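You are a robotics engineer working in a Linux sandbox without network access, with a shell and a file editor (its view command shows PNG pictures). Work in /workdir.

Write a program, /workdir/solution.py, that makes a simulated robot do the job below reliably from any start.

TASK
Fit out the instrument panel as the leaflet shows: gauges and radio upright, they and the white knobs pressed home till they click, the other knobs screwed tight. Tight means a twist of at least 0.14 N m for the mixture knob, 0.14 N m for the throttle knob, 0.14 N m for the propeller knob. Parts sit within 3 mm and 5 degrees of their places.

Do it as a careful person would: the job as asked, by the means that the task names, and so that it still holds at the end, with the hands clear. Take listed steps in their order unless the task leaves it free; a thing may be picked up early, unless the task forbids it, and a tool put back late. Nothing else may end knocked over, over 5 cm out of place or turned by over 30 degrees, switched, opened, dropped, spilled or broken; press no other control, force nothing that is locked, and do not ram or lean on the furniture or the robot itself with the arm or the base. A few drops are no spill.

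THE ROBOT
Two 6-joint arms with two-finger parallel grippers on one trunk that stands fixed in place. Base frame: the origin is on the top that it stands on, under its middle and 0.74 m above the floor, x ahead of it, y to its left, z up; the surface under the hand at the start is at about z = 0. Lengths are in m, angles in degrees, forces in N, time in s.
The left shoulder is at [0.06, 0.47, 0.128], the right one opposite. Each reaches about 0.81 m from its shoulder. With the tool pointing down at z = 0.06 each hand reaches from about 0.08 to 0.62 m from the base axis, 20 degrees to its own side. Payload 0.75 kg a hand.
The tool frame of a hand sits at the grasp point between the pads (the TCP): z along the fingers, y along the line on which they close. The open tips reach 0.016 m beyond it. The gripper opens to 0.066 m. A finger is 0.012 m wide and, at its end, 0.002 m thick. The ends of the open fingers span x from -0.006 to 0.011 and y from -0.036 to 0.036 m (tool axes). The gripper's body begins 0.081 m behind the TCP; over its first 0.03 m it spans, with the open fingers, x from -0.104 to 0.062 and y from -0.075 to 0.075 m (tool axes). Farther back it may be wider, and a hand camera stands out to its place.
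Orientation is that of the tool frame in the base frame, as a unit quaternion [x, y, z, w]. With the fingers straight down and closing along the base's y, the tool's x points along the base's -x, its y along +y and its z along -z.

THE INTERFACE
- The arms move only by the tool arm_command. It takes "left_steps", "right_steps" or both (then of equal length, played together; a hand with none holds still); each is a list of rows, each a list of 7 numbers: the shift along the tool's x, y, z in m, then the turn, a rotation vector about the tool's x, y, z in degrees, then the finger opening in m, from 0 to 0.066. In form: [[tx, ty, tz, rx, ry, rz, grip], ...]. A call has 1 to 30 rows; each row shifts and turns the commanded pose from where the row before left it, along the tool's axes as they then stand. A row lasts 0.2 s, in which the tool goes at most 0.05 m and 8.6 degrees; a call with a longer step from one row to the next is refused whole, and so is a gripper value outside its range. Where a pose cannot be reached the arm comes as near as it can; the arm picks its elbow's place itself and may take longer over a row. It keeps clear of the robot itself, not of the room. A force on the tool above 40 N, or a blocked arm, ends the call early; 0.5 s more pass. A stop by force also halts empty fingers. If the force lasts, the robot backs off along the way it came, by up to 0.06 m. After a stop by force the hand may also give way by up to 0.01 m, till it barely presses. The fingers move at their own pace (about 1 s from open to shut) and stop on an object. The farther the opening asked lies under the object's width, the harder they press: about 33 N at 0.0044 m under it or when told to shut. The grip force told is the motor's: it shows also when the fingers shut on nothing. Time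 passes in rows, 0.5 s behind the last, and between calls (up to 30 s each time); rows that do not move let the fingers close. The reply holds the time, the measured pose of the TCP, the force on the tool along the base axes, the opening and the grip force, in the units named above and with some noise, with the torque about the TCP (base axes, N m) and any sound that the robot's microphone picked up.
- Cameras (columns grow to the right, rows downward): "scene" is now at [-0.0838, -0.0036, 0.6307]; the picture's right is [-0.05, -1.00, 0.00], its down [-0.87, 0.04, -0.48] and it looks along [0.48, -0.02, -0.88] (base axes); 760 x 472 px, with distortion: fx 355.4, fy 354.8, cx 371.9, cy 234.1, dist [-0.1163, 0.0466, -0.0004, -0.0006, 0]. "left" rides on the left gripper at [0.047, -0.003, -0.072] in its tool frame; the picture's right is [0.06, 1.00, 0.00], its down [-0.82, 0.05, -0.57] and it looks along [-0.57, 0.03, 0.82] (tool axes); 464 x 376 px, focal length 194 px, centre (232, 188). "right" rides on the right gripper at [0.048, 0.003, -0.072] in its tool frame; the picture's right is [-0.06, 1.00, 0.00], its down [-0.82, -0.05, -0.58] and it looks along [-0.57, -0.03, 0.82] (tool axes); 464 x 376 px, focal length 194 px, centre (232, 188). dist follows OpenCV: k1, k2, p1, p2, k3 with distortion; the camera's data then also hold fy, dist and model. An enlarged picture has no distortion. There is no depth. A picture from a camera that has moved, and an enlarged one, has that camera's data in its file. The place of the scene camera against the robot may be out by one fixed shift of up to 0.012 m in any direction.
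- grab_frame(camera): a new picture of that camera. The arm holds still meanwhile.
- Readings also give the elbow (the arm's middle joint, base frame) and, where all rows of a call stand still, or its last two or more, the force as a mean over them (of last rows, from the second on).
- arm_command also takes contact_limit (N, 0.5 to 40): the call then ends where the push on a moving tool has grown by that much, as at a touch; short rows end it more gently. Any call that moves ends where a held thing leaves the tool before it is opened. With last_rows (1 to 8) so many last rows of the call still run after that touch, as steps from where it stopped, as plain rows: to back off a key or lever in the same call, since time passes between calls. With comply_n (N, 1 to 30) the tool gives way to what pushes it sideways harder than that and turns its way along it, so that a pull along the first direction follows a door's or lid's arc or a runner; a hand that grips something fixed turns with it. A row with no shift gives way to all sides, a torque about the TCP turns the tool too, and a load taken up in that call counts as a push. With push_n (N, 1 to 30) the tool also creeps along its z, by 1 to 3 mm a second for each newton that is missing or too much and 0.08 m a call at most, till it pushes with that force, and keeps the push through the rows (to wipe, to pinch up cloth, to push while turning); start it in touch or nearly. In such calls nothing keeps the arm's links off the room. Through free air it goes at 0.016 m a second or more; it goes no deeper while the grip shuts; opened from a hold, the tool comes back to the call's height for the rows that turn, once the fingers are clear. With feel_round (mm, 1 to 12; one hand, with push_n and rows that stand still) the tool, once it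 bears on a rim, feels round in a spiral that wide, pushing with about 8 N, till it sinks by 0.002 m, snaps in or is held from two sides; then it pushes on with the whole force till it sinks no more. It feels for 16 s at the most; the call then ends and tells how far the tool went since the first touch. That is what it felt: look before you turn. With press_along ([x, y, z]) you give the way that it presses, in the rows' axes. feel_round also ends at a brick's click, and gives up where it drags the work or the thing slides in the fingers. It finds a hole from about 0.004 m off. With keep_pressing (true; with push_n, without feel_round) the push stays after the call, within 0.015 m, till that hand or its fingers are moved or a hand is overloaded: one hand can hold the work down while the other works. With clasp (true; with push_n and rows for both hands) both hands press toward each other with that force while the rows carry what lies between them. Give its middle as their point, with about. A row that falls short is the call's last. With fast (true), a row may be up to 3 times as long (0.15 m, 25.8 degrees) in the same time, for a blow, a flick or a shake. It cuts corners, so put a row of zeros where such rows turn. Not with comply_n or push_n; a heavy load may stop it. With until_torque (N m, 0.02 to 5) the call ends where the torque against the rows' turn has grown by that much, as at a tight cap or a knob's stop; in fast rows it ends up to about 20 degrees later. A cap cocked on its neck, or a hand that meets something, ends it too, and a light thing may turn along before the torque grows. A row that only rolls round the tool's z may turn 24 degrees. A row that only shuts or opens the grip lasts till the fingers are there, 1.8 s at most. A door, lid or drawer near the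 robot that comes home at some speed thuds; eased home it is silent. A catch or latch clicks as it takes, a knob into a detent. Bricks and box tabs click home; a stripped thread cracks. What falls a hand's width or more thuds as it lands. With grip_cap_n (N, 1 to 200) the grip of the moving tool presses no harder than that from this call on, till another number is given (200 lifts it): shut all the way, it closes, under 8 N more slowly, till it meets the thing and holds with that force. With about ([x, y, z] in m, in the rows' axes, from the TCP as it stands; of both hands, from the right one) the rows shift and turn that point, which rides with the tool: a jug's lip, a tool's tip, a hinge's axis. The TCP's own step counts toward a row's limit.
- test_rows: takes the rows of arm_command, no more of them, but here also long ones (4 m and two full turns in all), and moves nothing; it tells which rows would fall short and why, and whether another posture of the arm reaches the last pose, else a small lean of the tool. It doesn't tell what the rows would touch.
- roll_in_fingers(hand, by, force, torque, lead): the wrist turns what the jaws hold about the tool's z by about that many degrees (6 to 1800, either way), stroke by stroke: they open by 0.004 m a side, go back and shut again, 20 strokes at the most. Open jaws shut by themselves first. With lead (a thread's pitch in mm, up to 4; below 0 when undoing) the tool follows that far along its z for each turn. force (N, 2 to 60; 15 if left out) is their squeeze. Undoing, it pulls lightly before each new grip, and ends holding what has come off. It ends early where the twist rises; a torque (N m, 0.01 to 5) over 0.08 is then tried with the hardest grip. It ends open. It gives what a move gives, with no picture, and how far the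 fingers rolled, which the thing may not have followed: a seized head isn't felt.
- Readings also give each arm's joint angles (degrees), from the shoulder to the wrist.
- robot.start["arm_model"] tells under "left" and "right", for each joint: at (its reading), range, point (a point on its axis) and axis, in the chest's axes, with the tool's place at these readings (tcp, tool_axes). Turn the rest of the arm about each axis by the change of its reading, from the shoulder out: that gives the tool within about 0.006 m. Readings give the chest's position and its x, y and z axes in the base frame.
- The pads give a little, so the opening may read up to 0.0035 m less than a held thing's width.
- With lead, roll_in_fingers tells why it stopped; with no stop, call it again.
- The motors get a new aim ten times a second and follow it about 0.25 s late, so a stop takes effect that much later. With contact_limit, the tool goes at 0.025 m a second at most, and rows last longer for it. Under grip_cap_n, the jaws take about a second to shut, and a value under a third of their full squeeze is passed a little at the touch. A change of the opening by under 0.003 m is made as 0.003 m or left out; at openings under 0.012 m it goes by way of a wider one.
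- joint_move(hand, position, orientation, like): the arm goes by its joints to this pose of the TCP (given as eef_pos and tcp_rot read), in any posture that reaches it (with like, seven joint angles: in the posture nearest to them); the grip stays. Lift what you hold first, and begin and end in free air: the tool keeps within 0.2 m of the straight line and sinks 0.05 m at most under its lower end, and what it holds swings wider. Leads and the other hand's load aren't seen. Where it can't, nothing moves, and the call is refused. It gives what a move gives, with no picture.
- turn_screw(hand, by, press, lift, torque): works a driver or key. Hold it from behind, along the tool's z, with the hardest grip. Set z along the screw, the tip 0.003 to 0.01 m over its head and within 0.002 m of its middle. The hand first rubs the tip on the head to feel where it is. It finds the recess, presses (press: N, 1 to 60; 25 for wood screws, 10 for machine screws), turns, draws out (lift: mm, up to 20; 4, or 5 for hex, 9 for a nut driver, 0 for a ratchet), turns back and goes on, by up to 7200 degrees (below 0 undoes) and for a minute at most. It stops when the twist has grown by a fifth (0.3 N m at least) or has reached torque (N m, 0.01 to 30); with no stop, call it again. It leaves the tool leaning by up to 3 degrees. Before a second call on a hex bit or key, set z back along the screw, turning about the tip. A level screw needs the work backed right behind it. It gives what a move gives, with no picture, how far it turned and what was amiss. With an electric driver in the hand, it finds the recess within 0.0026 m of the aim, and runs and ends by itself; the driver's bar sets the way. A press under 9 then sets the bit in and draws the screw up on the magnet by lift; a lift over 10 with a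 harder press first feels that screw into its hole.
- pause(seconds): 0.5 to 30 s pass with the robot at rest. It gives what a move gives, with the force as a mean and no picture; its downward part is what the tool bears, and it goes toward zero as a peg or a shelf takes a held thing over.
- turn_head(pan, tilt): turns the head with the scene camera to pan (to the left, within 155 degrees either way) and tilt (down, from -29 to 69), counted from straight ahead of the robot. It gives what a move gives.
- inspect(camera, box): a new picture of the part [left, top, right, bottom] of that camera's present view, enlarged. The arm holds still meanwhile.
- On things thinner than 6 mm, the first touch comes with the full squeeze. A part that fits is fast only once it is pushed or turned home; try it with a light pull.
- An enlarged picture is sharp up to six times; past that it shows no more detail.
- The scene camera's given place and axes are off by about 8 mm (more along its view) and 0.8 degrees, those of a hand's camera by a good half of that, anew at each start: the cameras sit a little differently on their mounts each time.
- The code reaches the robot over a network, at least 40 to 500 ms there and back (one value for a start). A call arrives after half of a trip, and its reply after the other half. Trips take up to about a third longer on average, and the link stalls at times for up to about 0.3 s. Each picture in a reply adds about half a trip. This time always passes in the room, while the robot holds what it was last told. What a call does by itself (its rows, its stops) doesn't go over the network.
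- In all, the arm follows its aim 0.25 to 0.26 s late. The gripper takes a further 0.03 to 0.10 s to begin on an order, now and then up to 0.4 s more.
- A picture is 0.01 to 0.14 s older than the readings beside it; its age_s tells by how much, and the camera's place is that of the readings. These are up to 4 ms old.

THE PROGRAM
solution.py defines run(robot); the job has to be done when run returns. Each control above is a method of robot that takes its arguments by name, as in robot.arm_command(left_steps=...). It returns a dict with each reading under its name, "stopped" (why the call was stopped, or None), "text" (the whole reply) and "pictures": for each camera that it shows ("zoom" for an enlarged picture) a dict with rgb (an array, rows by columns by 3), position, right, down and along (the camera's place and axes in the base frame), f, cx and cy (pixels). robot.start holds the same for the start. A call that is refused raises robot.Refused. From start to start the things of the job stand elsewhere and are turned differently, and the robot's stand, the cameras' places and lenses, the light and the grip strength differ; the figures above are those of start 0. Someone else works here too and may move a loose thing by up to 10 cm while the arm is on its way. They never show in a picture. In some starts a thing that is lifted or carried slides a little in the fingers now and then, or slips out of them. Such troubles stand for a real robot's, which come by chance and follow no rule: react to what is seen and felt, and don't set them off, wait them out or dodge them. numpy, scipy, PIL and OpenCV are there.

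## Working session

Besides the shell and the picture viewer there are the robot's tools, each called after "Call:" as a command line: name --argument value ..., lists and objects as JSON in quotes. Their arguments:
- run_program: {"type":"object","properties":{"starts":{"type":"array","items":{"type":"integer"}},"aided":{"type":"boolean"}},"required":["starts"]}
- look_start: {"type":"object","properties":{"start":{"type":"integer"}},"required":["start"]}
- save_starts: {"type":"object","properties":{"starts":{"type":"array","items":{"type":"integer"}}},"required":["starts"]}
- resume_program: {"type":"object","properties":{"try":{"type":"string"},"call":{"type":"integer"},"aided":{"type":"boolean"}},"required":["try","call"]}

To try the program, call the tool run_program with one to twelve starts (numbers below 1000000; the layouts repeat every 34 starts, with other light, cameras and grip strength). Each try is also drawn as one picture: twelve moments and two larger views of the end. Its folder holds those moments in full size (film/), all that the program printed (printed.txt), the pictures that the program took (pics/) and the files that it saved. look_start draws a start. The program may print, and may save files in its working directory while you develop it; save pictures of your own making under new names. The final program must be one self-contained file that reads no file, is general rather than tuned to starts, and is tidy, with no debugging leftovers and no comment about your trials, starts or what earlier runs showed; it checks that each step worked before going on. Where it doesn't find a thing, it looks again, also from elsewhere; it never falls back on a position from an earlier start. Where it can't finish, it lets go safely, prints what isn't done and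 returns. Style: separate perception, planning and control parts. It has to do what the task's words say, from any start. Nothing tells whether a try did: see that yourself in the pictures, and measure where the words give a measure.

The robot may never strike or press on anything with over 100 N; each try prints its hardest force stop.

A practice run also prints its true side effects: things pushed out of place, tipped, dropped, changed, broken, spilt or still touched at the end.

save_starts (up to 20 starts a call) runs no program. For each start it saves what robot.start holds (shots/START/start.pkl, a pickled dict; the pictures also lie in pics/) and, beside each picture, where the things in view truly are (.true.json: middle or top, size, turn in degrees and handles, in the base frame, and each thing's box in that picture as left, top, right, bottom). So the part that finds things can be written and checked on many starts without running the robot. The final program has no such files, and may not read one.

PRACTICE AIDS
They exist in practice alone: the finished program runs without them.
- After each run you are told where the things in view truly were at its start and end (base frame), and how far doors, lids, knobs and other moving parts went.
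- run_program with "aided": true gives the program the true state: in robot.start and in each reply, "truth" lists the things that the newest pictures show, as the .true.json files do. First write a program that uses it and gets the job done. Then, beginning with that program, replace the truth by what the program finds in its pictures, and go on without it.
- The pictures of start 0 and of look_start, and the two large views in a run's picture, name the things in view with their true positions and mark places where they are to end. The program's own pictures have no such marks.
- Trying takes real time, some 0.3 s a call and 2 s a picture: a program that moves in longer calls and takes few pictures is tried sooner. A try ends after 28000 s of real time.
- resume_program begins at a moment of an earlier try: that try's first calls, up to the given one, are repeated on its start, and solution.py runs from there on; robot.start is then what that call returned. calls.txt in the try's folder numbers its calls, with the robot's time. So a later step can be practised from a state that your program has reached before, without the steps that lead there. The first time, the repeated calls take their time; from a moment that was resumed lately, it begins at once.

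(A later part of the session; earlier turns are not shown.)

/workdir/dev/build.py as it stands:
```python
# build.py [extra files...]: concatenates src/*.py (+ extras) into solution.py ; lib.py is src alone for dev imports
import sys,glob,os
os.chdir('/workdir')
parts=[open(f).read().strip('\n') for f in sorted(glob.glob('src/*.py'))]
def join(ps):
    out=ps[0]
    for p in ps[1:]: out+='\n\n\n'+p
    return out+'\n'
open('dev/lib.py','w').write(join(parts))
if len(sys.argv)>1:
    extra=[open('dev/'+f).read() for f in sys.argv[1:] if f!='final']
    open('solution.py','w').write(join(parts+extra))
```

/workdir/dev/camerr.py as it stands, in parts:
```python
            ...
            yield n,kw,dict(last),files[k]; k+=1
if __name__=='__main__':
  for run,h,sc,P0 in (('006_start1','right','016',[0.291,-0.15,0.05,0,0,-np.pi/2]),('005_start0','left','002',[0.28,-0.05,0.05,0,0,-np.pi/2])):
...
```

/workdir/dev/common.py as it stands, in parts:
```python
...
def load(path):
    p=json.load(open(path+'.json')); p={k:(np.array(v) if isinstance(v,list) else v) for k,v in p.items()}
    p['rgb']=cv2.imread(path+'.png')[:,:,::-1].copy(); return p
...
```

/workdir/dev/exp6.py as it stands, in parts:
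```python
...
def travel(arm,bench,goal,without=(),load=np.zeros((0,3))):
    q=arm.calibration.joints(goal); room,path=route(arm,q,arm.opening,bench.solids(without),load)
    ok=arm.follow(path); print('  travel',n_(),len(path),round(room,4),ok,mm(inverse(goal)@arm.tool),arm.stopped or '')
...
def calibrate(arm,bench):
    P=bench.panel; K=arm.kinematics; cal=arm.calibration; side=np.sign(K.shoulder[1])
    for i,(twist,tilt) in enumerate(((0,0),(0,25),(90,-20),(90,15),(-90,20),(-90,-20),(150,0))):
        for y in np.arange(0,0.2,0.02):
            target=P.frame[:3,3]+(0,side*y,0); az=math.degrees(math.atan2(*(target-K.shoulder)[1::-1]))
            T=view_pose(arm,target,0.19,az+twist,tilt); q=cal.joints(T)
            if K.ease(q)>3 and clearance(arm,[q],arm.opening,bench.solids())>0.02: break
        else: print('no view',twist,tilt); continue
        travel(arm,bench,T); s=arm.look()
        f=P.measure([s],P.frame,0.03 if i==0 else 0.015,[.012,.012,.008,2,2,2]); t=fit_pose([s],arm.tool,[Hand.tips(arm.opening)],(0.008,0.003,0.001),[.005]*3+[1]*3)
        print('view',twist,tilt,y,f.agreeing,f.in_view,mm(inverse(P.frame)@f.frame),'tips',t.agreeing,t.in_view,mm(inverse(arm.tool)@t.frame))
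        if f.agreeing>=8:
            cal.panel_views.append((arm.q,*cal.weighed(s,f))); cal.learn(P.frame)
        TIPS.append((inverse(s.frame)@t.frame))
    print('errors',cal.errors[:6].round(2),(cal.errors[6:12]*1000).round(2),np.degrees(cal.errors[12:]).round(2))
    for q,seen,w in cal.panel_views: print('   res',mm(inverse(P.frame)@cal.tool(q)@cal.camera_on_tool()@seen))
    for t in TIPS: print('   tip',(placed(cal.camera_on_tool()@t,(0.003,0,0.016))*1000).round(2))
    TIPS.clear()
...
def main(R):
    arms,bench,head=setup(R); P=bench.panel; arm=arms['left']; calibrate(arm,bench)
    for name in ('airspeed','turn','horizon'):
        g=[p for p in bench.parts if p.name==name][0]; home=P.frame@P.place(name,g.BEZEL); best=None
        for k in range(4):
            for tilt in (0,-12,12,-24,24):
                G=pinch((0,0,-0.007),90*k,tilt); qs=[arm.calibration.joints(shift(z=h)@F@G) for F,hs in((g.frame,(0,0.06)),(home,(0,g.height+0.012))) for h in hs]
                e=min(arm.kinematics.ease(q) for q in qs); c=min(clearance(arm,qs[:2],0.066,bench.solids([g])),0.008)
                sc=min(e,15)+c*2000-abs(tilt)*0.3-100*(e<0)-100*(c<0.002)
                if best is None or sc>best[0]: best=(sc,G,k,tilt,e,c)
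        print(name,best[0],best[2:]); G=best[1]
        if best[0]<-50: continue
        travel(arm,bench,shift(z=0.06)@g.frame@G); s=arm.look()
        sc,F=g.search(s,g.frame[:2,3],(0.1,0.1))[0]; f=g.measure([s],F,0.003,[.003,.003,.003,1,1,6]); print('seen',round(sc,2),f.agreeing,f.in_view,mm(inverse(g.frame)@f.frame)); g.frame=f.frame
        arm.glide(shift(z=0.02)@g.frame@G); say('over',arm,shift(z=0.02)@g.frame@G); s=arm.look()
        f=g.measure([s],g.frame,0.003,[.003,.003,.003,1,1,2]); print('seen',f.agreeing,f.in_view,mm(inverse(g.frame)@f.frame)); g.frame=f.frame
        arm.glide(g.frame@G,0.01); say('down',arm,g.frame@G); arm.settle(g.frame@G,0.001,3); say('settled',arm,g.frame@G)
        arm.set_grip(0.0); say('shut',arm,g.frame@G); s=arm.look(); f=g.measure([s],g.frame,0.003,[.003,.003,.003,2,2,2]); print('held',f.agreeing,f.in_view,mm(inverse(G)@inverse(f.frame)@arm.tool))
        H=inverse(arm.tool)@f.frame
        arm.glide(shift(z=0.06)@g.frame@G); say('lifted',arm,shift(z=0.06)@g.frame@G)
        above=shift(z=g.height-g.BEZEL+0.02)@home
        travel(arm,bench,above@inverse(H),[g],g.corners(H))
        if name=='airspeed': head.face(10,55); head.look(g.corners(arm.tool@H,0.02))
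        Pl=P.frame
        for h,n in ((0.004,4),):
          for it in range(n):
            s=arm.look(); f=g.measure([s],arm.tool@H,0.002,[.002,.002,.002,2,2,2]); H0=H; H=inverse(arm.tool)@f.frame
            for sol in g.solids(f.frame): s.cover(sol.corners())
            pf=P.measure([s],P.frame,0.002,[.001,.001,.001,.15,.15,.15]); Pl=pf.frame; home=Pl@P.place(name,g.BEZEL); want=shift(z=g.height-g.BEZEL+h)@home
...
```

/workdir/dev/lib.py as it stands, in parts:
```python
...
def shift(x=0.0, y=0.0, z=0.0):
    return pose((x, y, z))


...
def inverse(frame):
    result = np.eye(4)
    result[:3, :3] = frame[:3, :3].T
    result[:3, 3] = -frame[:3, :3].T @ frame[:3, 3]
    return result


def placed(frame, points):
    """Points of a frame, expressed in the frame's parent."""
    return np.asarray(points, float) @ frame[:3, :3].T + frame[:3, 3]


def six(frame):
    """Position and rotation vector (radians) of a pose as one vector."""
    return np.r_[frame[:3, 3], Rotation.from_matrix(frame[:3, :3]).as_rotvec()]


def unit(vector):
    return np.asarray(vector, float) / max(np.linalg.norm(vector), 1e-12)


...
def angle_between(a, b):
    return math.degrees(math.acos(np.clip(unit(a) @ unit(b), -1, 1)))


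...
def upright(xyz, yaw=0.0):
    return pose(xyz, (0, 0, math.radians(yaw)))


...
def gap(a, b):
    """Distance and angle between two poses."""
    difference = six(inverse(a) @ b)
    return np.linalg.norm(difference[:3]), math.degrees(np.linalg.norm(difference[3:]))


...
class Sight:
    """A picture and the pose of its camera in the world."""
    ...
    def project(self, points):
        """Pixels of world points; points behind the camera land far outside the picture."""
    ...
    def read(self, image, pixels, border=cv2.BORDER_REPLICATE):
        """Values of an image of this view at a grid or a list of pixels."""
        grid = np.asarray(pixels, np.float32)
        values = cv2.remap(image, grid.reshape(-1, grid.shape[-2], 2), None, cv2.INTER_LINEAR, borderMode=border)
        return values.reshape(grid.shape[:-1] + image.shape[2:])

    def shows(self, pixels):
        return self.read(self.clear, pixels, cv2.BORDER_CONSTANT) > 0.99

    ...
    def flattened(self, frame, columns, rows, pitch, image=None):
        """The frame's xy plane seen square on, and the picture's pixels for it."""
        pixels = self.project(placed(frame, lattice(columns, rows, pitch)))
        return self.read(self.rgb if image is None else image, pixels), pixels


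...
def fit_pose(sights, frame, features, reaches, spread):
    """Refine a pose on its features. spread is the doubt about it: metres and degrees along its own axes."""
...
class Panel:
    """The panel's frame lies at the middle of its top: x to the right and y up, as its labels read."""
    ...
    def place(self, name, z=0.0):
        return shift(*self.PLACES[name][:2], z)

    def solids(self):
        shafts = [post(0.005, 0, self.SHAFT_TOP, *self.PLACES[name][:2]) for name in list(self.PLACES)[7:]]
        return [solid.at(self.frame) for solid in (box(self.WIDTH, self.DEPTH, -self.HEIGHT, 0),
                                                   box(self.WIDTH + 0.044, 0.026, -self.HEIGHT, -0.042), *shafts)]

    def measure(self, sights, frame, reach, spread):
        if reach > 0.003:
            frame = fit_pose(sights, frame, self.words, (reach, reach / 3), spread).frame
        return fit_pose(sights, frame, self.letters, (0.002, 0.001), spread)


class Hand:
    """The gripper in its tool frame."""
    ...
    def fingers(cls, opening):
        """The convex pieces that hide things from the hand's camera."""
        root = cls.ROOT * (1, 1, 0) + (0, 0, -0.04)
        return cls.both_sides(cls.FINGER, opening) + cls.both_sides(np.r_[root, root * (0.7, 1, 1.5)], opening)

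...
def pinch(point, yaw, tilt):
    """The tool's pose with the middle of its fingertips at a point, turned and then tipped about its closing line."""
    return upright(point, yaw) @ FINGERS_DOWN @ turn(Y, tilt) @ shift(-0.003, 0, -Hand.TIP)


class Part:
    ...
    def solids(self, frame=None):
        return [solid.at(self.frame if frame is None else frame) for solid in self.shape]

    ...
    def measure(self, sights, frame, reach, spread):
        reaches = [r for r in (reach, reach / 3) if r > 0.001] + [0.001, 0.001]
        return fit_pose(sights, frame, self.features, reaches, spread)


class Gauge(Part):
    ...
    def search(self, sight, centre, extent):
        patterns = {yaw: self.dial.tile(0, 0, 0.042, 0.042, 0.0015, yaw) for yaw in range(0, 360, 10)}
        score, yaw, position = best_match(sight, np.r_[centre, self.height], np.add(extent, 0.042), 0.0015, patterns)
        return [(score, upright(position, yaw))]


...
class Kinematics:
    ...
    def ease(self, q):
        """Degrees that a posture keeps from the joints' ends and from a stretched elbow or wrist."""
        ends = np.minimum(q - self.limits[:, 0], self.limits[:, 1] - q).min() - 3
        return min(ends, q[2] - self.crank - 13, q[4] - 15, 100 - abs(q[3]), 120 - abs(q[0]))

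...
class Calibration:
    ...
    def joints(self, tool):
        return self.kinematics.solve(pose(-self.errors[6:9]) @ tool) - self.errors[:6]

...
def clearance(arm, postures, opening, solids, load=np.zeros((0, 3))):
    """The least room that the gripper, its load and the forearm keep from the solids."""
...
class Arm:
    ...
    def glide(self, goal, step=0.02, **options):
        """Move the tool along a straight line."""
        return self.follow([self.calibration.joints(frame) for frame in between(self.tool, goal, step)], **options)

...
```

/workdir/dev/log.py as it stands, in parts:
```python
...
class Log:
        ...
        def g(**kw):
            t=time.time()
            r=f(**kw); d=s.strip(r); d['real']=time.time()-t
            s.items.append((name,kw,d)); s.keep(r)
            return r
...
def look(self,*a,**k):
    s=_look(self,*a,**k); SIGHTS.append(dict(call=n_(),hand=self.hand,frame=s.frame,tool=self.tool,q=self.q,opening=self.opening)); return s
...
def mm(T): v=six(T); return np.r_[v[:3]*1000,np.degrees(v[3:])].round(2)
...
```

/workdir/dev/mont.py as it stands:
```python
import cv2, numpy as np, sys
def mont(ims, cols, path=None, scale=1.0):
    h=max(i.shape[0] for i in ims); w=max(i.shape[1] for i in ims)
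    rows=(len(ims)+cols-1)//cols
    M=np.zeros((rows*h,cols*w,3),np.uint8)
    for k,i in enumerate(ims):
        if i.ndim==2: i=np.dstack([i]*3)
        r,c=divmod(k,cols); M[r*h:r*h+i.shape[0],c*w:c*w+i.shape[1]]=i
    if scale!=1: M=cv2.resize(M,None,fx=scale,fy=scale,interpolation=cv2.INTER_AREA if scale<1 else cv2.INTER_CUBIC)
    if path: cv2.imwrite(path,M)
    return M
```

View /workdir/tmp/m.png

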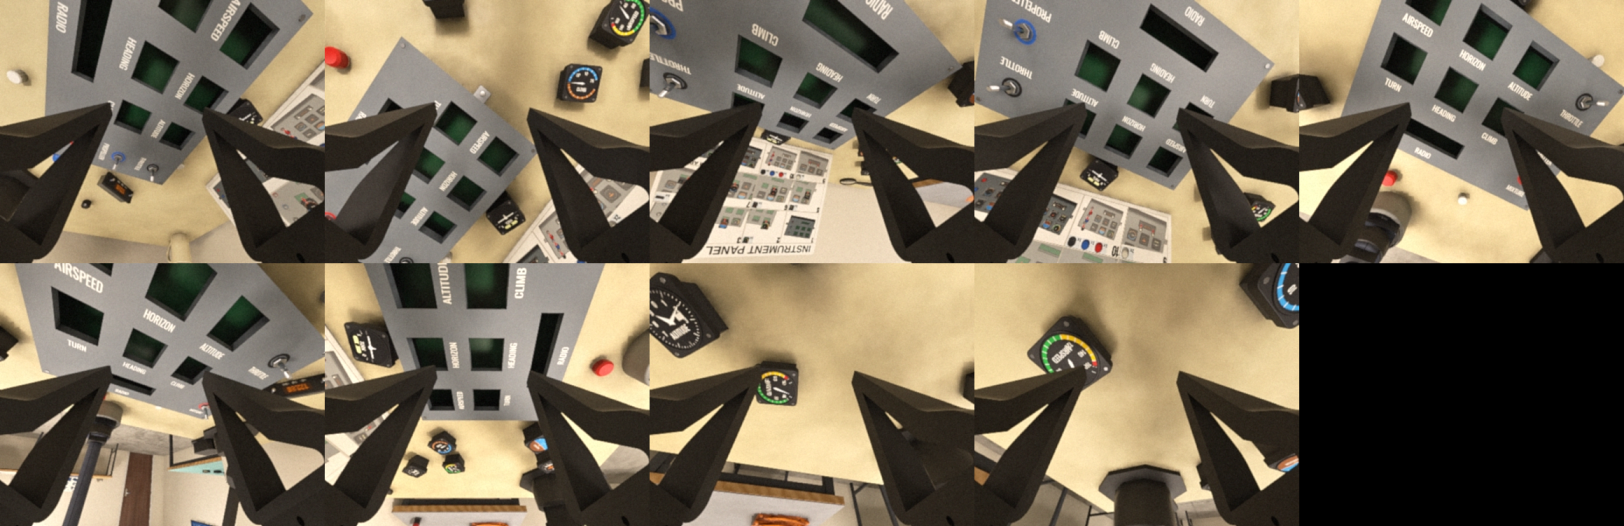

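```bash
cd /workdir/dev; python3 - <<'E'
s=open('exp6.py').read()
s=s.replace("t=fit_pose([s],arm.tool","s.clear[:]=1; t=fit_pose([s],arm.tool")
a=s.index("        g=[p for p in bench.parts"); b=s.index("        arm.glide(shift(z=0.02)@g.frame@G)")
s=s[:a]+'''        g=[p for p in bench.parts if p.name==name][0]; home=P.frame@P.place(name,g.BEZEL)
        for att in range(3):
          best=None
          for k in range(4):
            for tilt in (0,-12,12,-24,24):
                G=pinch((0,0,-0.007),90*k,tilt); qs=[arm.calibration.joints(shift(z=h)@F@G) for F,hs in((g.frame,(0,0.06)),(home,(0,g.height+0.012))) for h in hs]
                e=min(arm.kinematics.ease(q) for q in qs); c=min(clearance(arm,qs[:2],0.066,bench.solids([g])),0.008)
                sc=min(e,15)+c*2000-abs(tilt)*0.3-100*(e<0)-100*(c<0.002)
                if best is None or sc>best[0]: best=(sc,G,k,tilt,e,c)
          print(name,best[0],best[2:]); G=best[1]
          if best[0]<-50: break
          travel(arm,bench,shift(z=0.06)@g.frame@G); s=arm.look()
          sc,F=g.search(s,g.frame[:2,3],(0.24,0.24))[0]; f=g.measure([s],F,0.003,[.003,.003,.003,1,1,6]); print('seen',round(sc,2),f.agreeing,f.in_view,mm(inverse(g.frame)@f.frame)); d=gap(g.frame,f.frame)[0]
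          if f.agreeing<5: best=(-99,); break
          g.frame=f.frame
          if d<0.02: break
        if best[0]<-50: continue
'''+s[b:]
open('exp6.py','w').write(s)
E
python3 build.py log.py exp6.py
```

```text
(no output)
```

Call:
run_program --starts '[0]' --aided true

```text
start 0: the program ran to its end; ended at 185 s after 127 calls; force stops 1, the hardest at 40 N; side effects: none; picture: runs/010_start0/film.png
truly, at the start (base frame, m): airspeed gauge middle [0.383, 0.33, 0.017], turned 105.0 degrees; horizon gauge middle [0.166, 0.201, 0.023], turned 134.0 degrees; altitude gauge middle [0.496, 0.338, 0.02], turned -138.0 degrees; turn gauge middle [0.454, -0.014, 0.018], turned 75.0 degrees; heading gauge middle [0.114, 0.301, 0.021], turned 45.0 degrees; climb gauge middle [0.399, 0.232, 0.015], turned 34.0 degrees; radio module middle [0.331, -0.331, 0.016], turned 145.0 degrees; radio knob middle [0.108, -0.123, 0.007], turned -165.0 degrees; radio knob middle [0.439, -0.18, 0.007], turned -163.0 degrees; mixture knob middle [0.083, 0.027, 0.01], turned 112.0 degrees; throttle knob middle [0.272, -0.465, 0.01], turned 157.0 degrees; propeller knob middle [0.183, -0.279, 0.01], turned -37.0 degrees; leaflet middle [0.625, -0.008, 0.133], turned -83.0 degrees
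truly, at the end (base frame, m): airspeed gauge middle [0.366, 0.068, 0.047], turned -90.0 degrees; horizon gauge middle [0.366, -0.008, 0.041], turned -90.0 degrees; altitude gauge middle [0.496, 0.338, 0.02], turned -138.0 degrees; turn gauge middle [0.454, -0.014, 0.018], turned 75.0 degrees; heading gauge middle [0.114, 0.301, 0.021], turned 45.0 degrees; climb gauge middle [0.399, 0.232, 0.015], turned 34.0 degrees; radio module middle [0.331, -0.331, 0.016], turned 145.0 degrees; radio knob middle [0.108, -0.123, 0.007], turned -165.0 degrees; radio knob middle [0.439, -0.18, 0.007], turned -163.0 degrees; mixture knob middle [0.083, 0.027, 0.01], turned 112.0 degrees; throttle knob middle [0.272, -0.465, 0.01], turned 157.0 degrees; propeller knob middle [0.183, -0.279, 0.01], turned -37.0 degrees
95 18 0.03 True [-1.59 -0.94 -0.73  0.07 -0.1   0.09] 
  travel 96 15 0.03 True [-0.38  1.17 -0.32 -0.41  0.03  0.17] 
view 0 0 0.0 17 17 [  9.89 -16.32   0.72  -2.38  -2.19  -4.95] tips 78 90 [-3.64  5.34  2.45 -0.15  0.12  0.02]
  travel 98 5 0.03 True [-1.01 -0.19 -1.37 -0.25 -0.11  0.01] 
view 0 25 0.1 19 19 [ 1.59  0.13 -2.02  0.17 -0.08  0.01] tips 65 90 [-3.59  4.31  3.96 -0.36  0.02 -0.21]
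  travel 100 15 0.03 True [ 1.67 -0.85 -1.59 -0.05  0.06  0.28] 
view 90 -20 0.0 23 27 [ 6.87 -0.24  0.01 -0.01  0.01  0.03] tips 78 90 [-0.58  5.46  2.71 -0.02  0.09 -0.05]
  travel 102 5 0.03 True [-1.69  0.99  2.67 -0.2  -0.72 -0.12] 
view 90 15 0.0 24 24 [ 0.47  0.88 -0.14  0.02 -0.02 -0.02] tips 88 90 [ 0.41  0.31  0.76 -0.14  0.01 -0.09]
  travel 104 25 0.03 True [ 2.19 -2.52 -5.11  0.01 -0.12 -0.18] 
view -90 20 0.0 23 23 [ 0.2  -0.29 -0.18 -0.12 -0.01 -0.05] tips 74 90 [ 0.23 -0.01 -0.05 -0.25 -0.04 -0.15]
  travel 106 6 0.03 True [ 0.73  0.14 -1.1   0.08  0.77  0.03] 
view -90 -20 0.0 21 21 [-0.35 -0.27 -0.15  0.03 -0.03  0.04] tips 74 90 [ 0.31  0.19 -0.01 -0.13 -0.2   0.08]
  travel 109 33 0.03 True [ 0.77  0.42 16.1  -0.96 -2.15  0.11] 
view 150 0 0.0 21 21 [ 0.18  0.15 -0.31 -0.03  0.   -0.05] tips 76 90 [ 0.14  0.02  0.22 -0.29 -0.02 -0.21]
errors [ 0.7   0.34 -0.38 -0.79 -2.86 -4.13] [ 5.92  0.65 -1.74 -5.58 -1.66 -4.03] [-0.15  0.04 -0.09]
   res [-0.16  0.09  0.51 -0.05 -0.01  0.02]
   res [-0.02  0.09  0.05  0.03  0.    0.03]
   res [ 0.04 -0.24 -0.09  0.01  0.04  0.01]
   res [ 0.02  0.18  0.03  0.02 -0.04 -0.02]
   res [ 0.17 -0.14 -0.12 -0.09  0.02 -0.02]
   res [-0.15 -0.1  -0.04  0.02 -0.01  0.03]
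   res [ 0.12  0.09 -0.26 -0.02  0.   -0.04]
   tip [ 3.17  0.07 15.98]
   tip [ 3.11  0.11 16.26]
   tip [ 3.17  0.1  16.09]
   tip [ 3.16  0.07 16.06]
   tip [ 3.1   0.1  16.16]
   tip [ 3.14  0.19 16.09]
   tip [ 3.13  0.04 16.14]
  travel 111 21 0.03 True [-2.02 -0.47 -0.44 -0.25  0.01 -0.06] 
propeller knob 0 112
  travel 113 4 0.0202 True [ 1.42  0.47  1.26 -0.22  0.04  0.56] 
propeller knob 25 114
  travel 115 9 0.0181 True [ 0.07  1.5   0.29  0.2   0.4  -0.52] 
throttle knob 0 116
  travel 117 4 0.03 True [ 1.14 -1.22  1.1   0.4  -0.   -0.49] 
throttle knob 25 118
  travel 119 10 0.0108 True [ 0.07 -0.9  -0.02  0.3   0.23 -0.04] 
radio knob 0 120
  travel 121 7 0.0148 True [ 1.05 -0.17 -2.5  -0.18 -0.5   0.01] 
  travel 124 13 0.03 True [ 1.1  -0.33  0.42 -0.24  0.34 -0.32] 
  travel 127 13 0.03 True [-0.35 -0.17  0.29 -0.17  0.3   0.1 ]
```

```bash
cd /workdir; sed -n '18,200p' runs/010_start0/printed.txt | grep -v '  travel\|   res' | cut -c1-220
```

```text
errors [ 0.03  0.22 -0.45 -0.96 -0.09 -1.58] [ 9.91  1.63 -1.06  2.78  0.68 -0.1 ] [0.37 0.23 0.21]
   tip [ 3.2  -0.11 16.46]
   tip [ 3.2  -0.07 16.39]
   tip [ 3.16 -0.14 16.74]
   tip [ 3.17 -0.08 16.52]
   tip [ 3.21 -0.18 16.52]
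   tip [ 3.09 -0.09 16.66]
   tip [ 3.2  -0.11 16.38]
airspeed 31.0 (0, 0, np.float64(33.160909251937134), 0.008)
seen 0.8 12 12 [ -0.01 -13.22   0.33  -0.62   0.37   0.15]
over 25 [-1.16  1.16  1.87 -0.36 -0.14  0.02] F [ 1.3 -1.9  6.8] w 0.066 ["left joints allow a turn about the tool's z of: [300.0, -40.0]"]
seen 12 12 [-0.07 -0.12 -0.24  0.05  0.15  0.07]
down 27 [-0.37  0.89  1.33 -0.51 -0.12 -0.27] F [ 2.2 -2.3  6.8] w 0.066 ["left joints allow a turn about the tool's z of: [300.0, -40.0]"]
settled 30 [-0.59 -0.11  1.41 -0.1  -0.15  0.14] F [ 2.3 -0.4  6.4] w 0.066 ["left joints allow a turn about the tool's z of: [300.0, -40.0]"]
shut 31 [-0.75  0.07  2.42 -0.17 -0.24  0.15] F [ 5.9 -1.   9.4] w 0.0531 ["left joints allow a turn about the tool's z of: [300.0, -40.0]"]
held 10 10 [-0.33  0.1   2.2   0.06  0.04  0.18]
lifted 33 [ 0.47 -0.43 -0.71  0.03 -0.14  0.39] F [ -0.4   1.6 -10.4] w 0.0531 ["left joints allow a turn about the tool's z of: [300.0, -40.0]"]
 align 10 10 slip [-0.03  0.01  0.03  0.02  0.02  0.02] panel 12 13 [0.43 0.36 0.49 0.08 0.03 0.03] miss [-0.15  0.58 15.06 -0.16  0.21 -0.15]
 align 10 10 slip [ 0.01  0.   -0.03  0.02 -0.01 -0.01] panel 13 14 [ 0.34  0.31  0.07  0.08 -0.    0.04] miss [-0.05 -0.94 -0.79  0.    0.22 -0.2 ]
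 align 10 10 slip [-0.01 -0.    0.02 -0.    0.03 -0.  ] panel 14 14 [0.24 0.41 0.57 0.06 0.   0.01] miss [ 1.85 -0.24 -0.89 -0.23 -0.26  0.24]
 align 10 10 slip [ 0.   -0.   -0.   -0.    0.01 -0.01] panel 14 14 [ 0.38  0.46  0.39  0.09  0.05 -0.01] miss [-0.34 -0.34  0.13 -0.11  0.01  0.22]
in 45 [ 0.39  0.2  -0.42  0.01 -0.07 -0.14] F [ 2.6 -3.8  6.3] w 0.0531 ["left joints allow a turn about the tool's z of: [140.0, -210.0]"]
   at [-0.6   0.38 18.35  0.02 -0.05  0.17] slip [ 0.    0.   -0.01 -0.01 -0.03 -0.01]
in 47 [ 0.96  0.2   0.79  0.02 -0.07 -0.11] F [ 2.9 -3.5  6. ] w 0.0531 ["left joints allow a turn about the tool's z of: [140.0, -210.0]"]
   at [-0.78  0.16  9.65  0.02 -0.13  0.18] slip [ 0.01  0.   -0.03 -0.05 -0.06 -0.  ]
in 49 [ 0.82  0.4  -0.91 -0.22 -0.15 -0.25] F [ 5.  -7.  10.2] w 0.0531 ["left joints allow a turn about the tool's z of: [140.0, -210.0]"]
   at [-0.56  0.16  2.53  0.14 -0.19  0.18] slip [ 0.    0.   -0.01 -0.01 -0.04  0.01]
press 5 51 [ 0.92  0.5  -2.71 -0.22 -0.15 -0.25] F [ 6.6 -9.2 15.1] w 0.0531 ["left joints allow a turn about the tool's z of: [140.0, -210.0]"]
press 10 52 [ 1.02  0.5  -2.51 -0.22 -0.15 -0.09] F [ 1.8 -3.9 16.3] w 0.0531 ["left joints allow a turn about the tool's z of: [140.0, -210.0]"]
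press 15 53 [ 0.71  0.3  -1.21 -0.3  -0.23 -0.08] F [ 10.9 -15.9  24.1] w 0.0531 ["left joints allow a turn about the tool's z of: [140.0, -210.0]", 'heard: snap']
press 20 54 [ 0.81  0.3  -1.21 -0.39 -0.31 -0.08] F [ 13.1 -18.9  29. ] w 0.0531 ["left joints allow a turn about the tool's z of: [140.0, -210.0]"]
press 25 55 [ 0.81  0.3  -1.11 -0.39 -0.31 -0.08] F [ 11.2 -16.   31.8] w 0.0531 ["left joints allow a turn about the tool's z of: [140.0, -210.0]"]
press 30 56 [ 0.9   0.3  -1.12 -0.47 -0.39 -0.08] F [  8.8 -15.8  34.6] w 0.0531 ["left joints allow a turn about the tool's z of: [140.0, -210.0]"]
   at [-0.63  0.29  1.16 -0.16 -0.01  0.14] slip [ 0.11  0.07  0.23 -0.61  0.35  0.05]
open 59  F [ 0.3 -1.2  0.4] w 0.066 ["left joints allow a turn about the tool's z of: [140.0, -210.0]"]
   end [-0.33  0.33 12.32 -0.54  1.04 -0.15]
turn -92.32939676008105 (3, -24, np.float64(20.385929317097286), np.float64(-6.469838004052766e-05))
horizon 27.4 (1, -12, np.float64(20.82422289459049), 0.008)
seen 0.86 12 12 [ -7.87 -10.19  -0.31  -0.02  -0.16  -0.02]
over 65 [-0.35 -1.44  0.51  0.09  0.04 -0.17] F [-0.1 -1.6  7.5] w 0.066 ["left joints allow a turn about the tool's z of: [90.0, -250.0]"]
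seen 12 12 [-0.13 -0.03 -0.63  0.46  0.13  0.07]
down 67 [ 0.29 -0.26  0.75  0.2  -0.05 -0.21] F [ 0.4 -2.7  6.9] w 0.066 ["left joints allow a turn about the tool's z of: [90.0, -260.0]"]
settled 67 [ 0.29 -0.26  0.75  0.2  -0.05 -0.21] F [ 0.4 -2.7  6.9] w 0.066 ["left joints allow a turn about the tool's z of: [90.0, -260.0]"]
shut 68 [ 0.4  -0.27  1.25  0.24 -0.15 -0.22] F [0.2 0.5 6.4] w 0.0531 ["left joints allow a turn about the tool's z of: [90.0, -260.0]"]
held 10 10 [ 0.41  0.2   1.09  0.38 -0.17 -0.19]
lifted 70 [ 1.14  0.73  1.38  0.12  0.16 -0.13] F [-0.2 -0.8 -9.3] w 0.0531 ["left joints allow a turn about the tool's z of: [90.0, -250.0]"]
 align 10 10 slip [-0.   -0.17  0.1  -0.36  0.03  0.02] panel 9 9 [0.07 0.04 0.04 0.   0.01 0.06] miss [-0.23 -2.13 14.91 -0.49  0.09 -0.26]
 align 10 10 slip [ 0.   -0.03  0.04 -0.03  0.02  0.02] panel 9 9 [0.07 0.35 0.03 0.   0.01 0.06] miss [ 0.21 -1.69 -2.39 -0.48  0.24 -0.28]
 align 10 10 slip [-0.    0.01 -0.02  0.03  0.01 -0.  ] panel 9 9 [0.41 0.04 0.18 0.   0.01 0.05] miss [-0.42  0.17 -0.66  0.37 -0.13  0.32]
 align 10 10 slip [ 0.    0.01 -0.    0.03 -0.   -0.02] panel 9 9 [0.31 0.14 0.19 0.   0.   0.08] miss [-0.03 -0.62 -0.68 -0.06 -0.11 -0.15]
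in 79 [ 0.24  0.61  2.55 -0.04  0.15 -0.01] F [ 2.3 -5.5  5.3] w 0.0531 ["left joints allow a turn about the tool's z of: [240.0, -110.0]"]
   at [-0.59  0.12 28.57 -0.04  0.06  0.04] slip [ 0.   -0.01  0.01 -0.02  0.01  0.02]
in 81 [0.53 0.65 2.48 0.08 0.03 0.  ] F [ 3.1 -6.8  5.7] w 0.0531 ["left joints allow a turn about the tool's z of: [240.0, -110.0]"]
   at [-0.33  0.14 20.11 -0.05 -0.04  0.03] slip [ 0.   -0.03  0.03 -0.06  0.03  0.02]
in 83 [-0.51  0.32 -0.35  0.19 -0.19 -0.07] F [ 5.1 -9.9 10.8] w 0.0531 ["left joints allow a turn about the tool's z of: [240.0, -110.0]"]
   at [-0.36  0.52  2.17  0.21 -0.3   0.03] slip [-0.   -0.03  0.03 -0.04 -0.04 -0.  ]
press 5 85 [-1.21  0.31 -2.14  0.29 -0.08 -0.2 ] F [  8.6 -16.9  17. ] w 0.0531 ["left joints allow a turn about the tool's z of: [240.0, -110.0]"]
press 10 86 [-0.98  0.61 -1.97  0.5   0.15 -0.45] F [ 0.2  2.8 15.2] w 0.0531 ["left joints allow a turn about the tool's z of: [240.0, -110.0]"]
press 15 87 [-1.05  0.74 -1.82  0.84  0.72 -0.49] F [-0.6  4.8 15.9] w 0.0531 ["left joints allow a turn about the tool's z of: [240.0, -110.0]"]
press 20 88 [-0.69  0.74 -0.65  1.18  0.95 -0.52] F [-3.2  6.5 -0.7] w 0.0531 ["left joints allow a turn about the tool's z of: [240.0, -110.0]", 'stops so far: 1, the hardest at 40 N', 'stopped in row 1 (left hand): the
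   at [-0.43  0.18  1.41  0.11  0.07  0.21] slip [ 0.12  0.02  0.64  1.05  1.29 -0.12]
open 91  F [ 1.1 -3.  -0.4] w 0.066 ["left joints allow a turn about the tool's z of: [240.0, -110.0]", 'heard: snap', 'stops so far: 1, the hardest at 40 N']
   end [-0.15 -0.3  11.91  0.12  0.25  0.56]
view 0 0 0.0 17 17 [  9.89 -16.32   0.72  -2.38  -2.19  -4.95] tips 78 90 [-3.64  5.34  2.45 -0.15  0.12  0.02]
view 0 25 0.1 19 19 [ 1.59  0.13 -2.02  0.17 -0.08  0.01] tips 65 90 [-3.59  4.31  3.96 -0.36  0.02 -0.21]
view 90 -20 0.0 23 27 [ 6.87 -0.24  0.01 -0.01  0.01  0.03] tips 78 90 [-0.58  5.46  2.71 -0.02  0.09 -0.05]
view 90 15 0.0 24 24 [ 0.47  0.88 -0.14  0.02 -0.02 -0.02] tips 88 90 [ 0.41  0.31  0.76 -0.14  0.01 -0.09]
view -90 20 0.0 23 23 [ 0.2  -0.29 -0.18 -0.12 -0.01 -0.05] tips 74 90 [ 0.23 -0.01 -0.05 -0.25 -0.04 -0.15]
view -90 -20 0.0 21 21 [-0.35 -0.27 -0.15  0.03 -0.03  0.04] tips 74 90 [ 0.31  0.19 -0.01 -0.13 -0.2   0.08]
view 150 0 0.0 21 21 [ 0.18  0.15 -0.31 -0.03  0.   -0.05] tips 76 90 [ 0.14  0.02  0.22 -0.29 -0.02 -0.21]
errors [ 0.7   0.34 -0.38 -0.79 -2.86 -4.13] [ 5.92  0.65 -1.74 -5.58 -1.66 -4.03] [-0.15  0.04 -0.09]
   tip [ 3.17  0.07 15.98]
   tip [ 3.11  0.11 16.26]
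   tip [ 3.17  0.1  16.09]
   tip [ 3.16  0.07 16.06]
   tip [ 3.1   0.1  16.16]
   tip [ 3.14  0.19 16.09]
   tip [ 3.13  0.04 16.14]
propeller knob 0 112
propeller knob 25 114
throttle knob 0 116
throttle knob 25 118
radio knob 0 120
```

```bash
cd /workdir/dev; python3 - <<'E'
from common import *
L=pickle.load(open('../runs/010_start0/log.pkl','rb'))
ex=lambda text:[l for l in text.split('\n') if not l.startswith(('left_','right_','chest','head pan','left joints','right joints'))]
for i in (53,88,90,91,108,109): print(i,L[i][0],ex(L[i][2]['text']),[ (k,v) for k,v in L[i][2].items() if k in('heard','stopped')])
import collections
d=collections.defaultdict(list)
for n,k,r in L[1:]: d[n].append(r['real'])
print({k:(len(v),round(sum(v),1)) for k,v in d.items()})
fs=sorted(glob.glob('../runs/010_start0/pics/*.png')); print([os.path.basename(f)[:-4] for f in fs])
g=lambda n:cv2.imread(glob.glob(f'../runs/010_start0/pics/{n:03d}_*.png')[0])
ims=[cv2.resize(g(37),(604,376))[:,70:534]]+[g(n) for n in (32,44,60,84,112,114,116,118,120,123,126)]
mont(ims,4,'../tmp/m.png',1)
E
```

```text
53 arm_command ['time: 77.5', 'heard: snap'] [('stopped', None), ('heard', 'snap')]
88 arm_command ['time: 116.5', 'stops so far: 1, the hardest at 40 N', 'stopped in row 1 (left hand): the force on the tool passed its limit at 40 N (the readings are from after the stop); the commanded pose is now the measured one'] [('stopped', 'stopped in row 1 (left hand): the force on the tool passed its limit at 40 N (the readings are from after the stop); the commanded pose is now the measured one')]
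90 arm_command ['time: 118.1', 'stops so far: 1, the hardest at 40 N'] [('stopped', None)]
91 arm_command ['time: 119.5', 'heard: snap', 'stops so far: 1, the hardest at 40 N'] [('stopped', None), ('heard', 'snap')]
108 arm_command ['time: 156.8', 'stops so far: 1, the hardest at 40 N'] [('stopped', None)]
109 arm_command ['time: 158.2', 'stops so far: 1, the hardest at 40 N'] [('stopped', None)]
{'joint_move': (4, 2.2), 'arm_command': (70, 90.8), 'turn_head': (2, 1.9), 'grab_frame': (42, 21.6), 'inspect': (9, 4.3)}
['000_left', '000_right', '000_scene', '007_scene', '008_zoom', '011_left', '013_left', '016_left', '018_left', '021_left', '023_left', '027_left', '030_left', '032_left', '039_left', '044_scene', '045_zoom', '046_left', '048_left', '050_left', '053_left', '055_left', '057_left', '060_left', '068_left', '074_left', '076_left', '079_left', '082_left', '086_left', '089_left', '091_left', '093_left', '095_left', '098_left', '100_left', '106_left', '111_left', '115_right', '117_right', '120_right', '122_right', '125_right', '127_right', '131_right', '133_zoom', '136_zoom', '138_zoom', '140_zoom', '142_zoom', '145_right', '146_zoom', '148_right', '149_zoom']Traceback (most recent call last):
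  File "<stdin>", line 11, in <module>
  File "<stdin>", line 10, in <lambda>
IndexError: list index out of range
```

View /workdir/tmp/m.png

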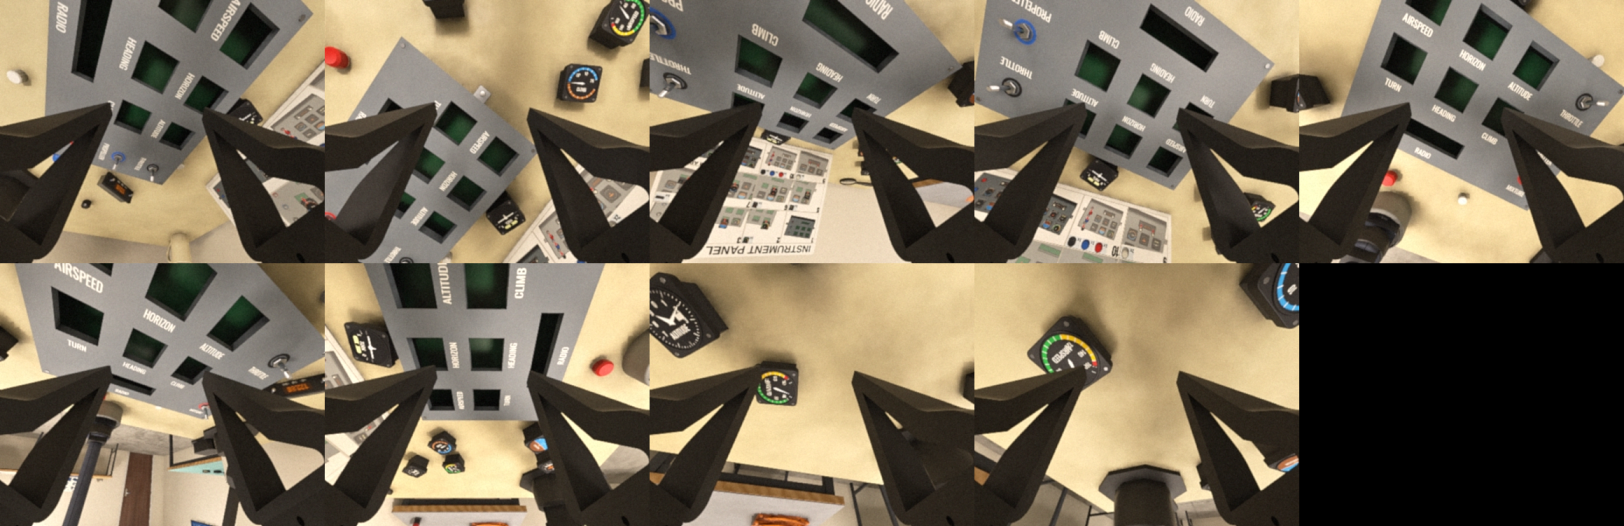

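```bash
cd /workdir/dev; cat > rl.py <<'E'
# run loader: R=Run('010_start0'); R.pic(call) -> picture dict ; R.sight(call)
from common import load,mont,pickle,glob,os,sys
from lib import *
np.set_printoptions(precision=4,suppress=True,linewidth=180)
def mm(T): v=six(T); return np.r_[v[:3]*1000,np.degrees(v[3:])].round(2)
def ex(text): return [l for l in text.split('\n') if not l.startswith(('left_','right_','chest','head pan','left joints','right joints'))]
class Run:
    def __init__(s,name):
        s.dir=glob.glob(f'/workdir/runs/{name}*')[0]; s.L=pickle.load(open(s.dir+'/log.pkl','rb'))
        fs=[f[:-4] for f in sorted(glob.glob(s.dir+'/pics/*.png'),key=lambda f:int(os.path.basename(f).split('_')[0]))]
        calls=[i for i,(n,k,d) in enumerate(s.L) if i and d['pictures']]; fs=fs[len(fs)-len(calls):]
        s.files=dict(zip(calls,fs)); s.S={d['call']:d for d in pickle.load(open(s.dir+'/sights.pkl','rb'))}
    def pic(s,c): return load(s.files[c])
    def img(s,c): return cv2.imread(s.files[c]+'.png')
    def sight(s,c,mask=True):
        d=s.S[c]; return Sight(s.pic(c),d['frame'],[placed(d['tool'],p) for p in Hand.fingers(d['opening'])] if mask and 'tool' in d else None)
    def show(s,calls,cols=4,scale=1,path='/workdir/tmp/m.png'):
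        ims=[]
        for c in calls:
            c=min(s.files,key=lambda k:abs(k-c)); i=s.img(c)
            if i.shape[1]>500: i=cv2.resize(i,(604,376),interpolation=cv2.INTER_AREA)[:,70:534].copy()
            cv2.putText(i,str(c),(4,18),0,0.6,(255,0,255),2); ims.append(i)
        mont(ims,cols,path,scale)
if __name__=='__main__':
    R=Run(sys.argv[1]); a=sys.argv[2:]
    if len(a)==1 and '-' in a[0]: lo,hi=map(int,a[0].split('-')); calls=[c for c in R.files if lo<=c<=hi]
    else: calls=list(map(int,a))
    n=len(calls); R.show(calls,min(n,4 if n<=12 else 6),0.85 if n<=8 else 0.7 if n<=12 else 0.55)
E
python3 - <<'E'
from rl import *
R=Run('010'); print(list(R.files)); R.show([37,32,44,60,84,112,114,116,118,120,123,126],4,1)
E
```

```text
[6, 7, 9, 11, 13, 15, 17, 19, 22, 24, 26, 32, 36, 37, 38, 40, 42, 44, 46, 48, 50, 57, 62, 64, 66, 69, 72, 74, 76, 78, 80, 82, 84, 89, 94, 97, 99, 101, 103, 105, 107, 110, 112, 114, 116, 118, 120, 122, 123, 125, 126]
```

View /workdir/tmp/m.png

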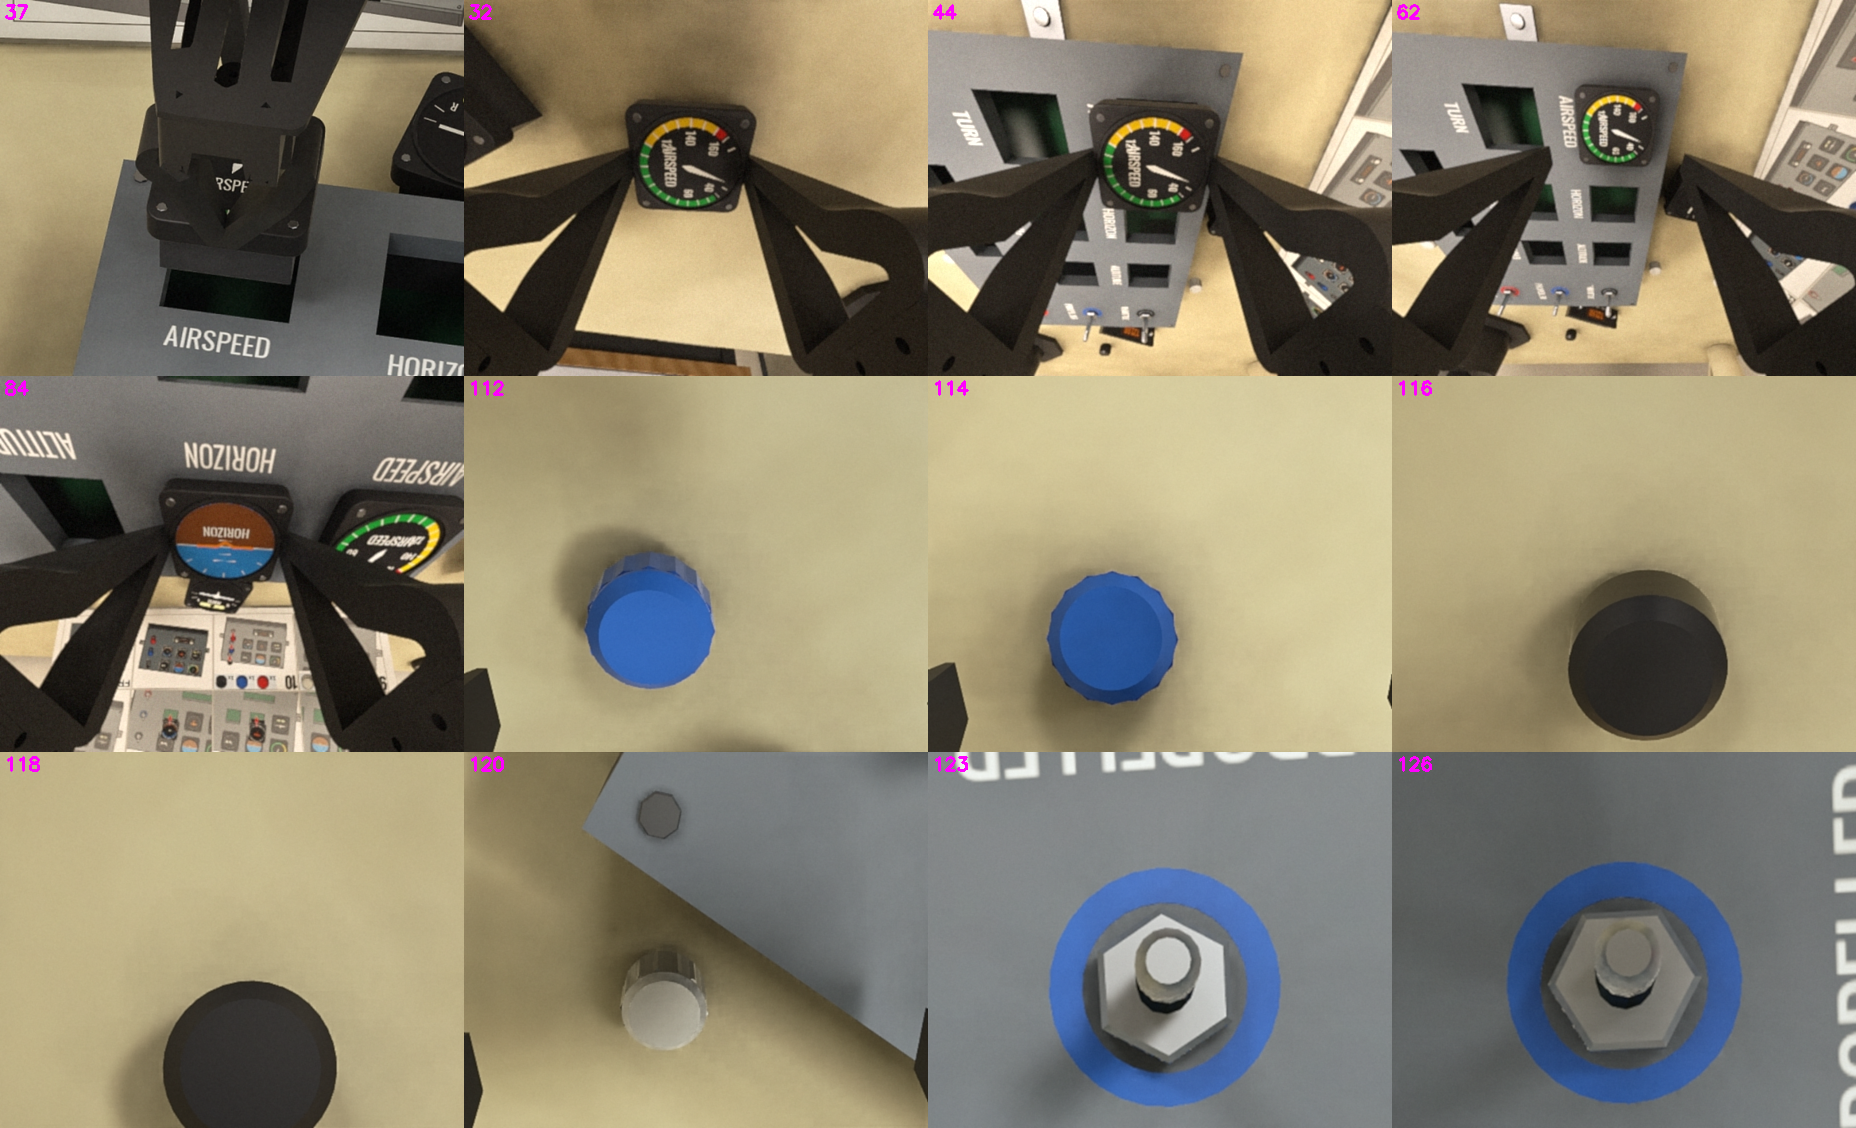

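```bash
cd /workdir/dev; python3 - <<'E'
from rl import *
R=Run('010'); P=Panel(); F=upright((.304,-.04723,.05),-89.63); ims=[]
for c in (97,99,101,103,105,107,110,122,125):
    s=R.sight(c); f=P.measure([s],F,0.02,[.01]*3+[3]*3)
    for n in ('throttle','propeller','mixture'):
        B=f.frame@P.place(n); v=s.frame[:3,3]-B[:3,3]; 
        if not s.shows(s.project(placed(B,[(0,0,0),(0,0,.03)]))).all() or angle_between(v,Z)<30 or np.linalg.norm(v)>0.26: continue
        z=unit(v*[1,1,0]); G=np.eye(4); G[:3,:3]=np.c_[np.cross(Z,z),Z,z]; G[:3,3]=B[:3,3]+(0,0,.02)
        im=s.flattened(G,150,250,0.0002)[0][...,::-1].astype(np.uint8).copy()
        for h in range(0,45,5): y=int(124.5-(h-20)*5); cv2.line(im,(0,y),(25,y),(0,255,255)); cv2.putText(im,str(h),(26,y+4),0,.35,(0,255,255))
        cv2.putText(im,'%d'%angle_between(v,Z),(110,15),0,.5,(255,0,255)); ims.append(im)
mont(ims[:12],6,'../tmp/m.png',1.6)
E
```

```text
(no output)
```

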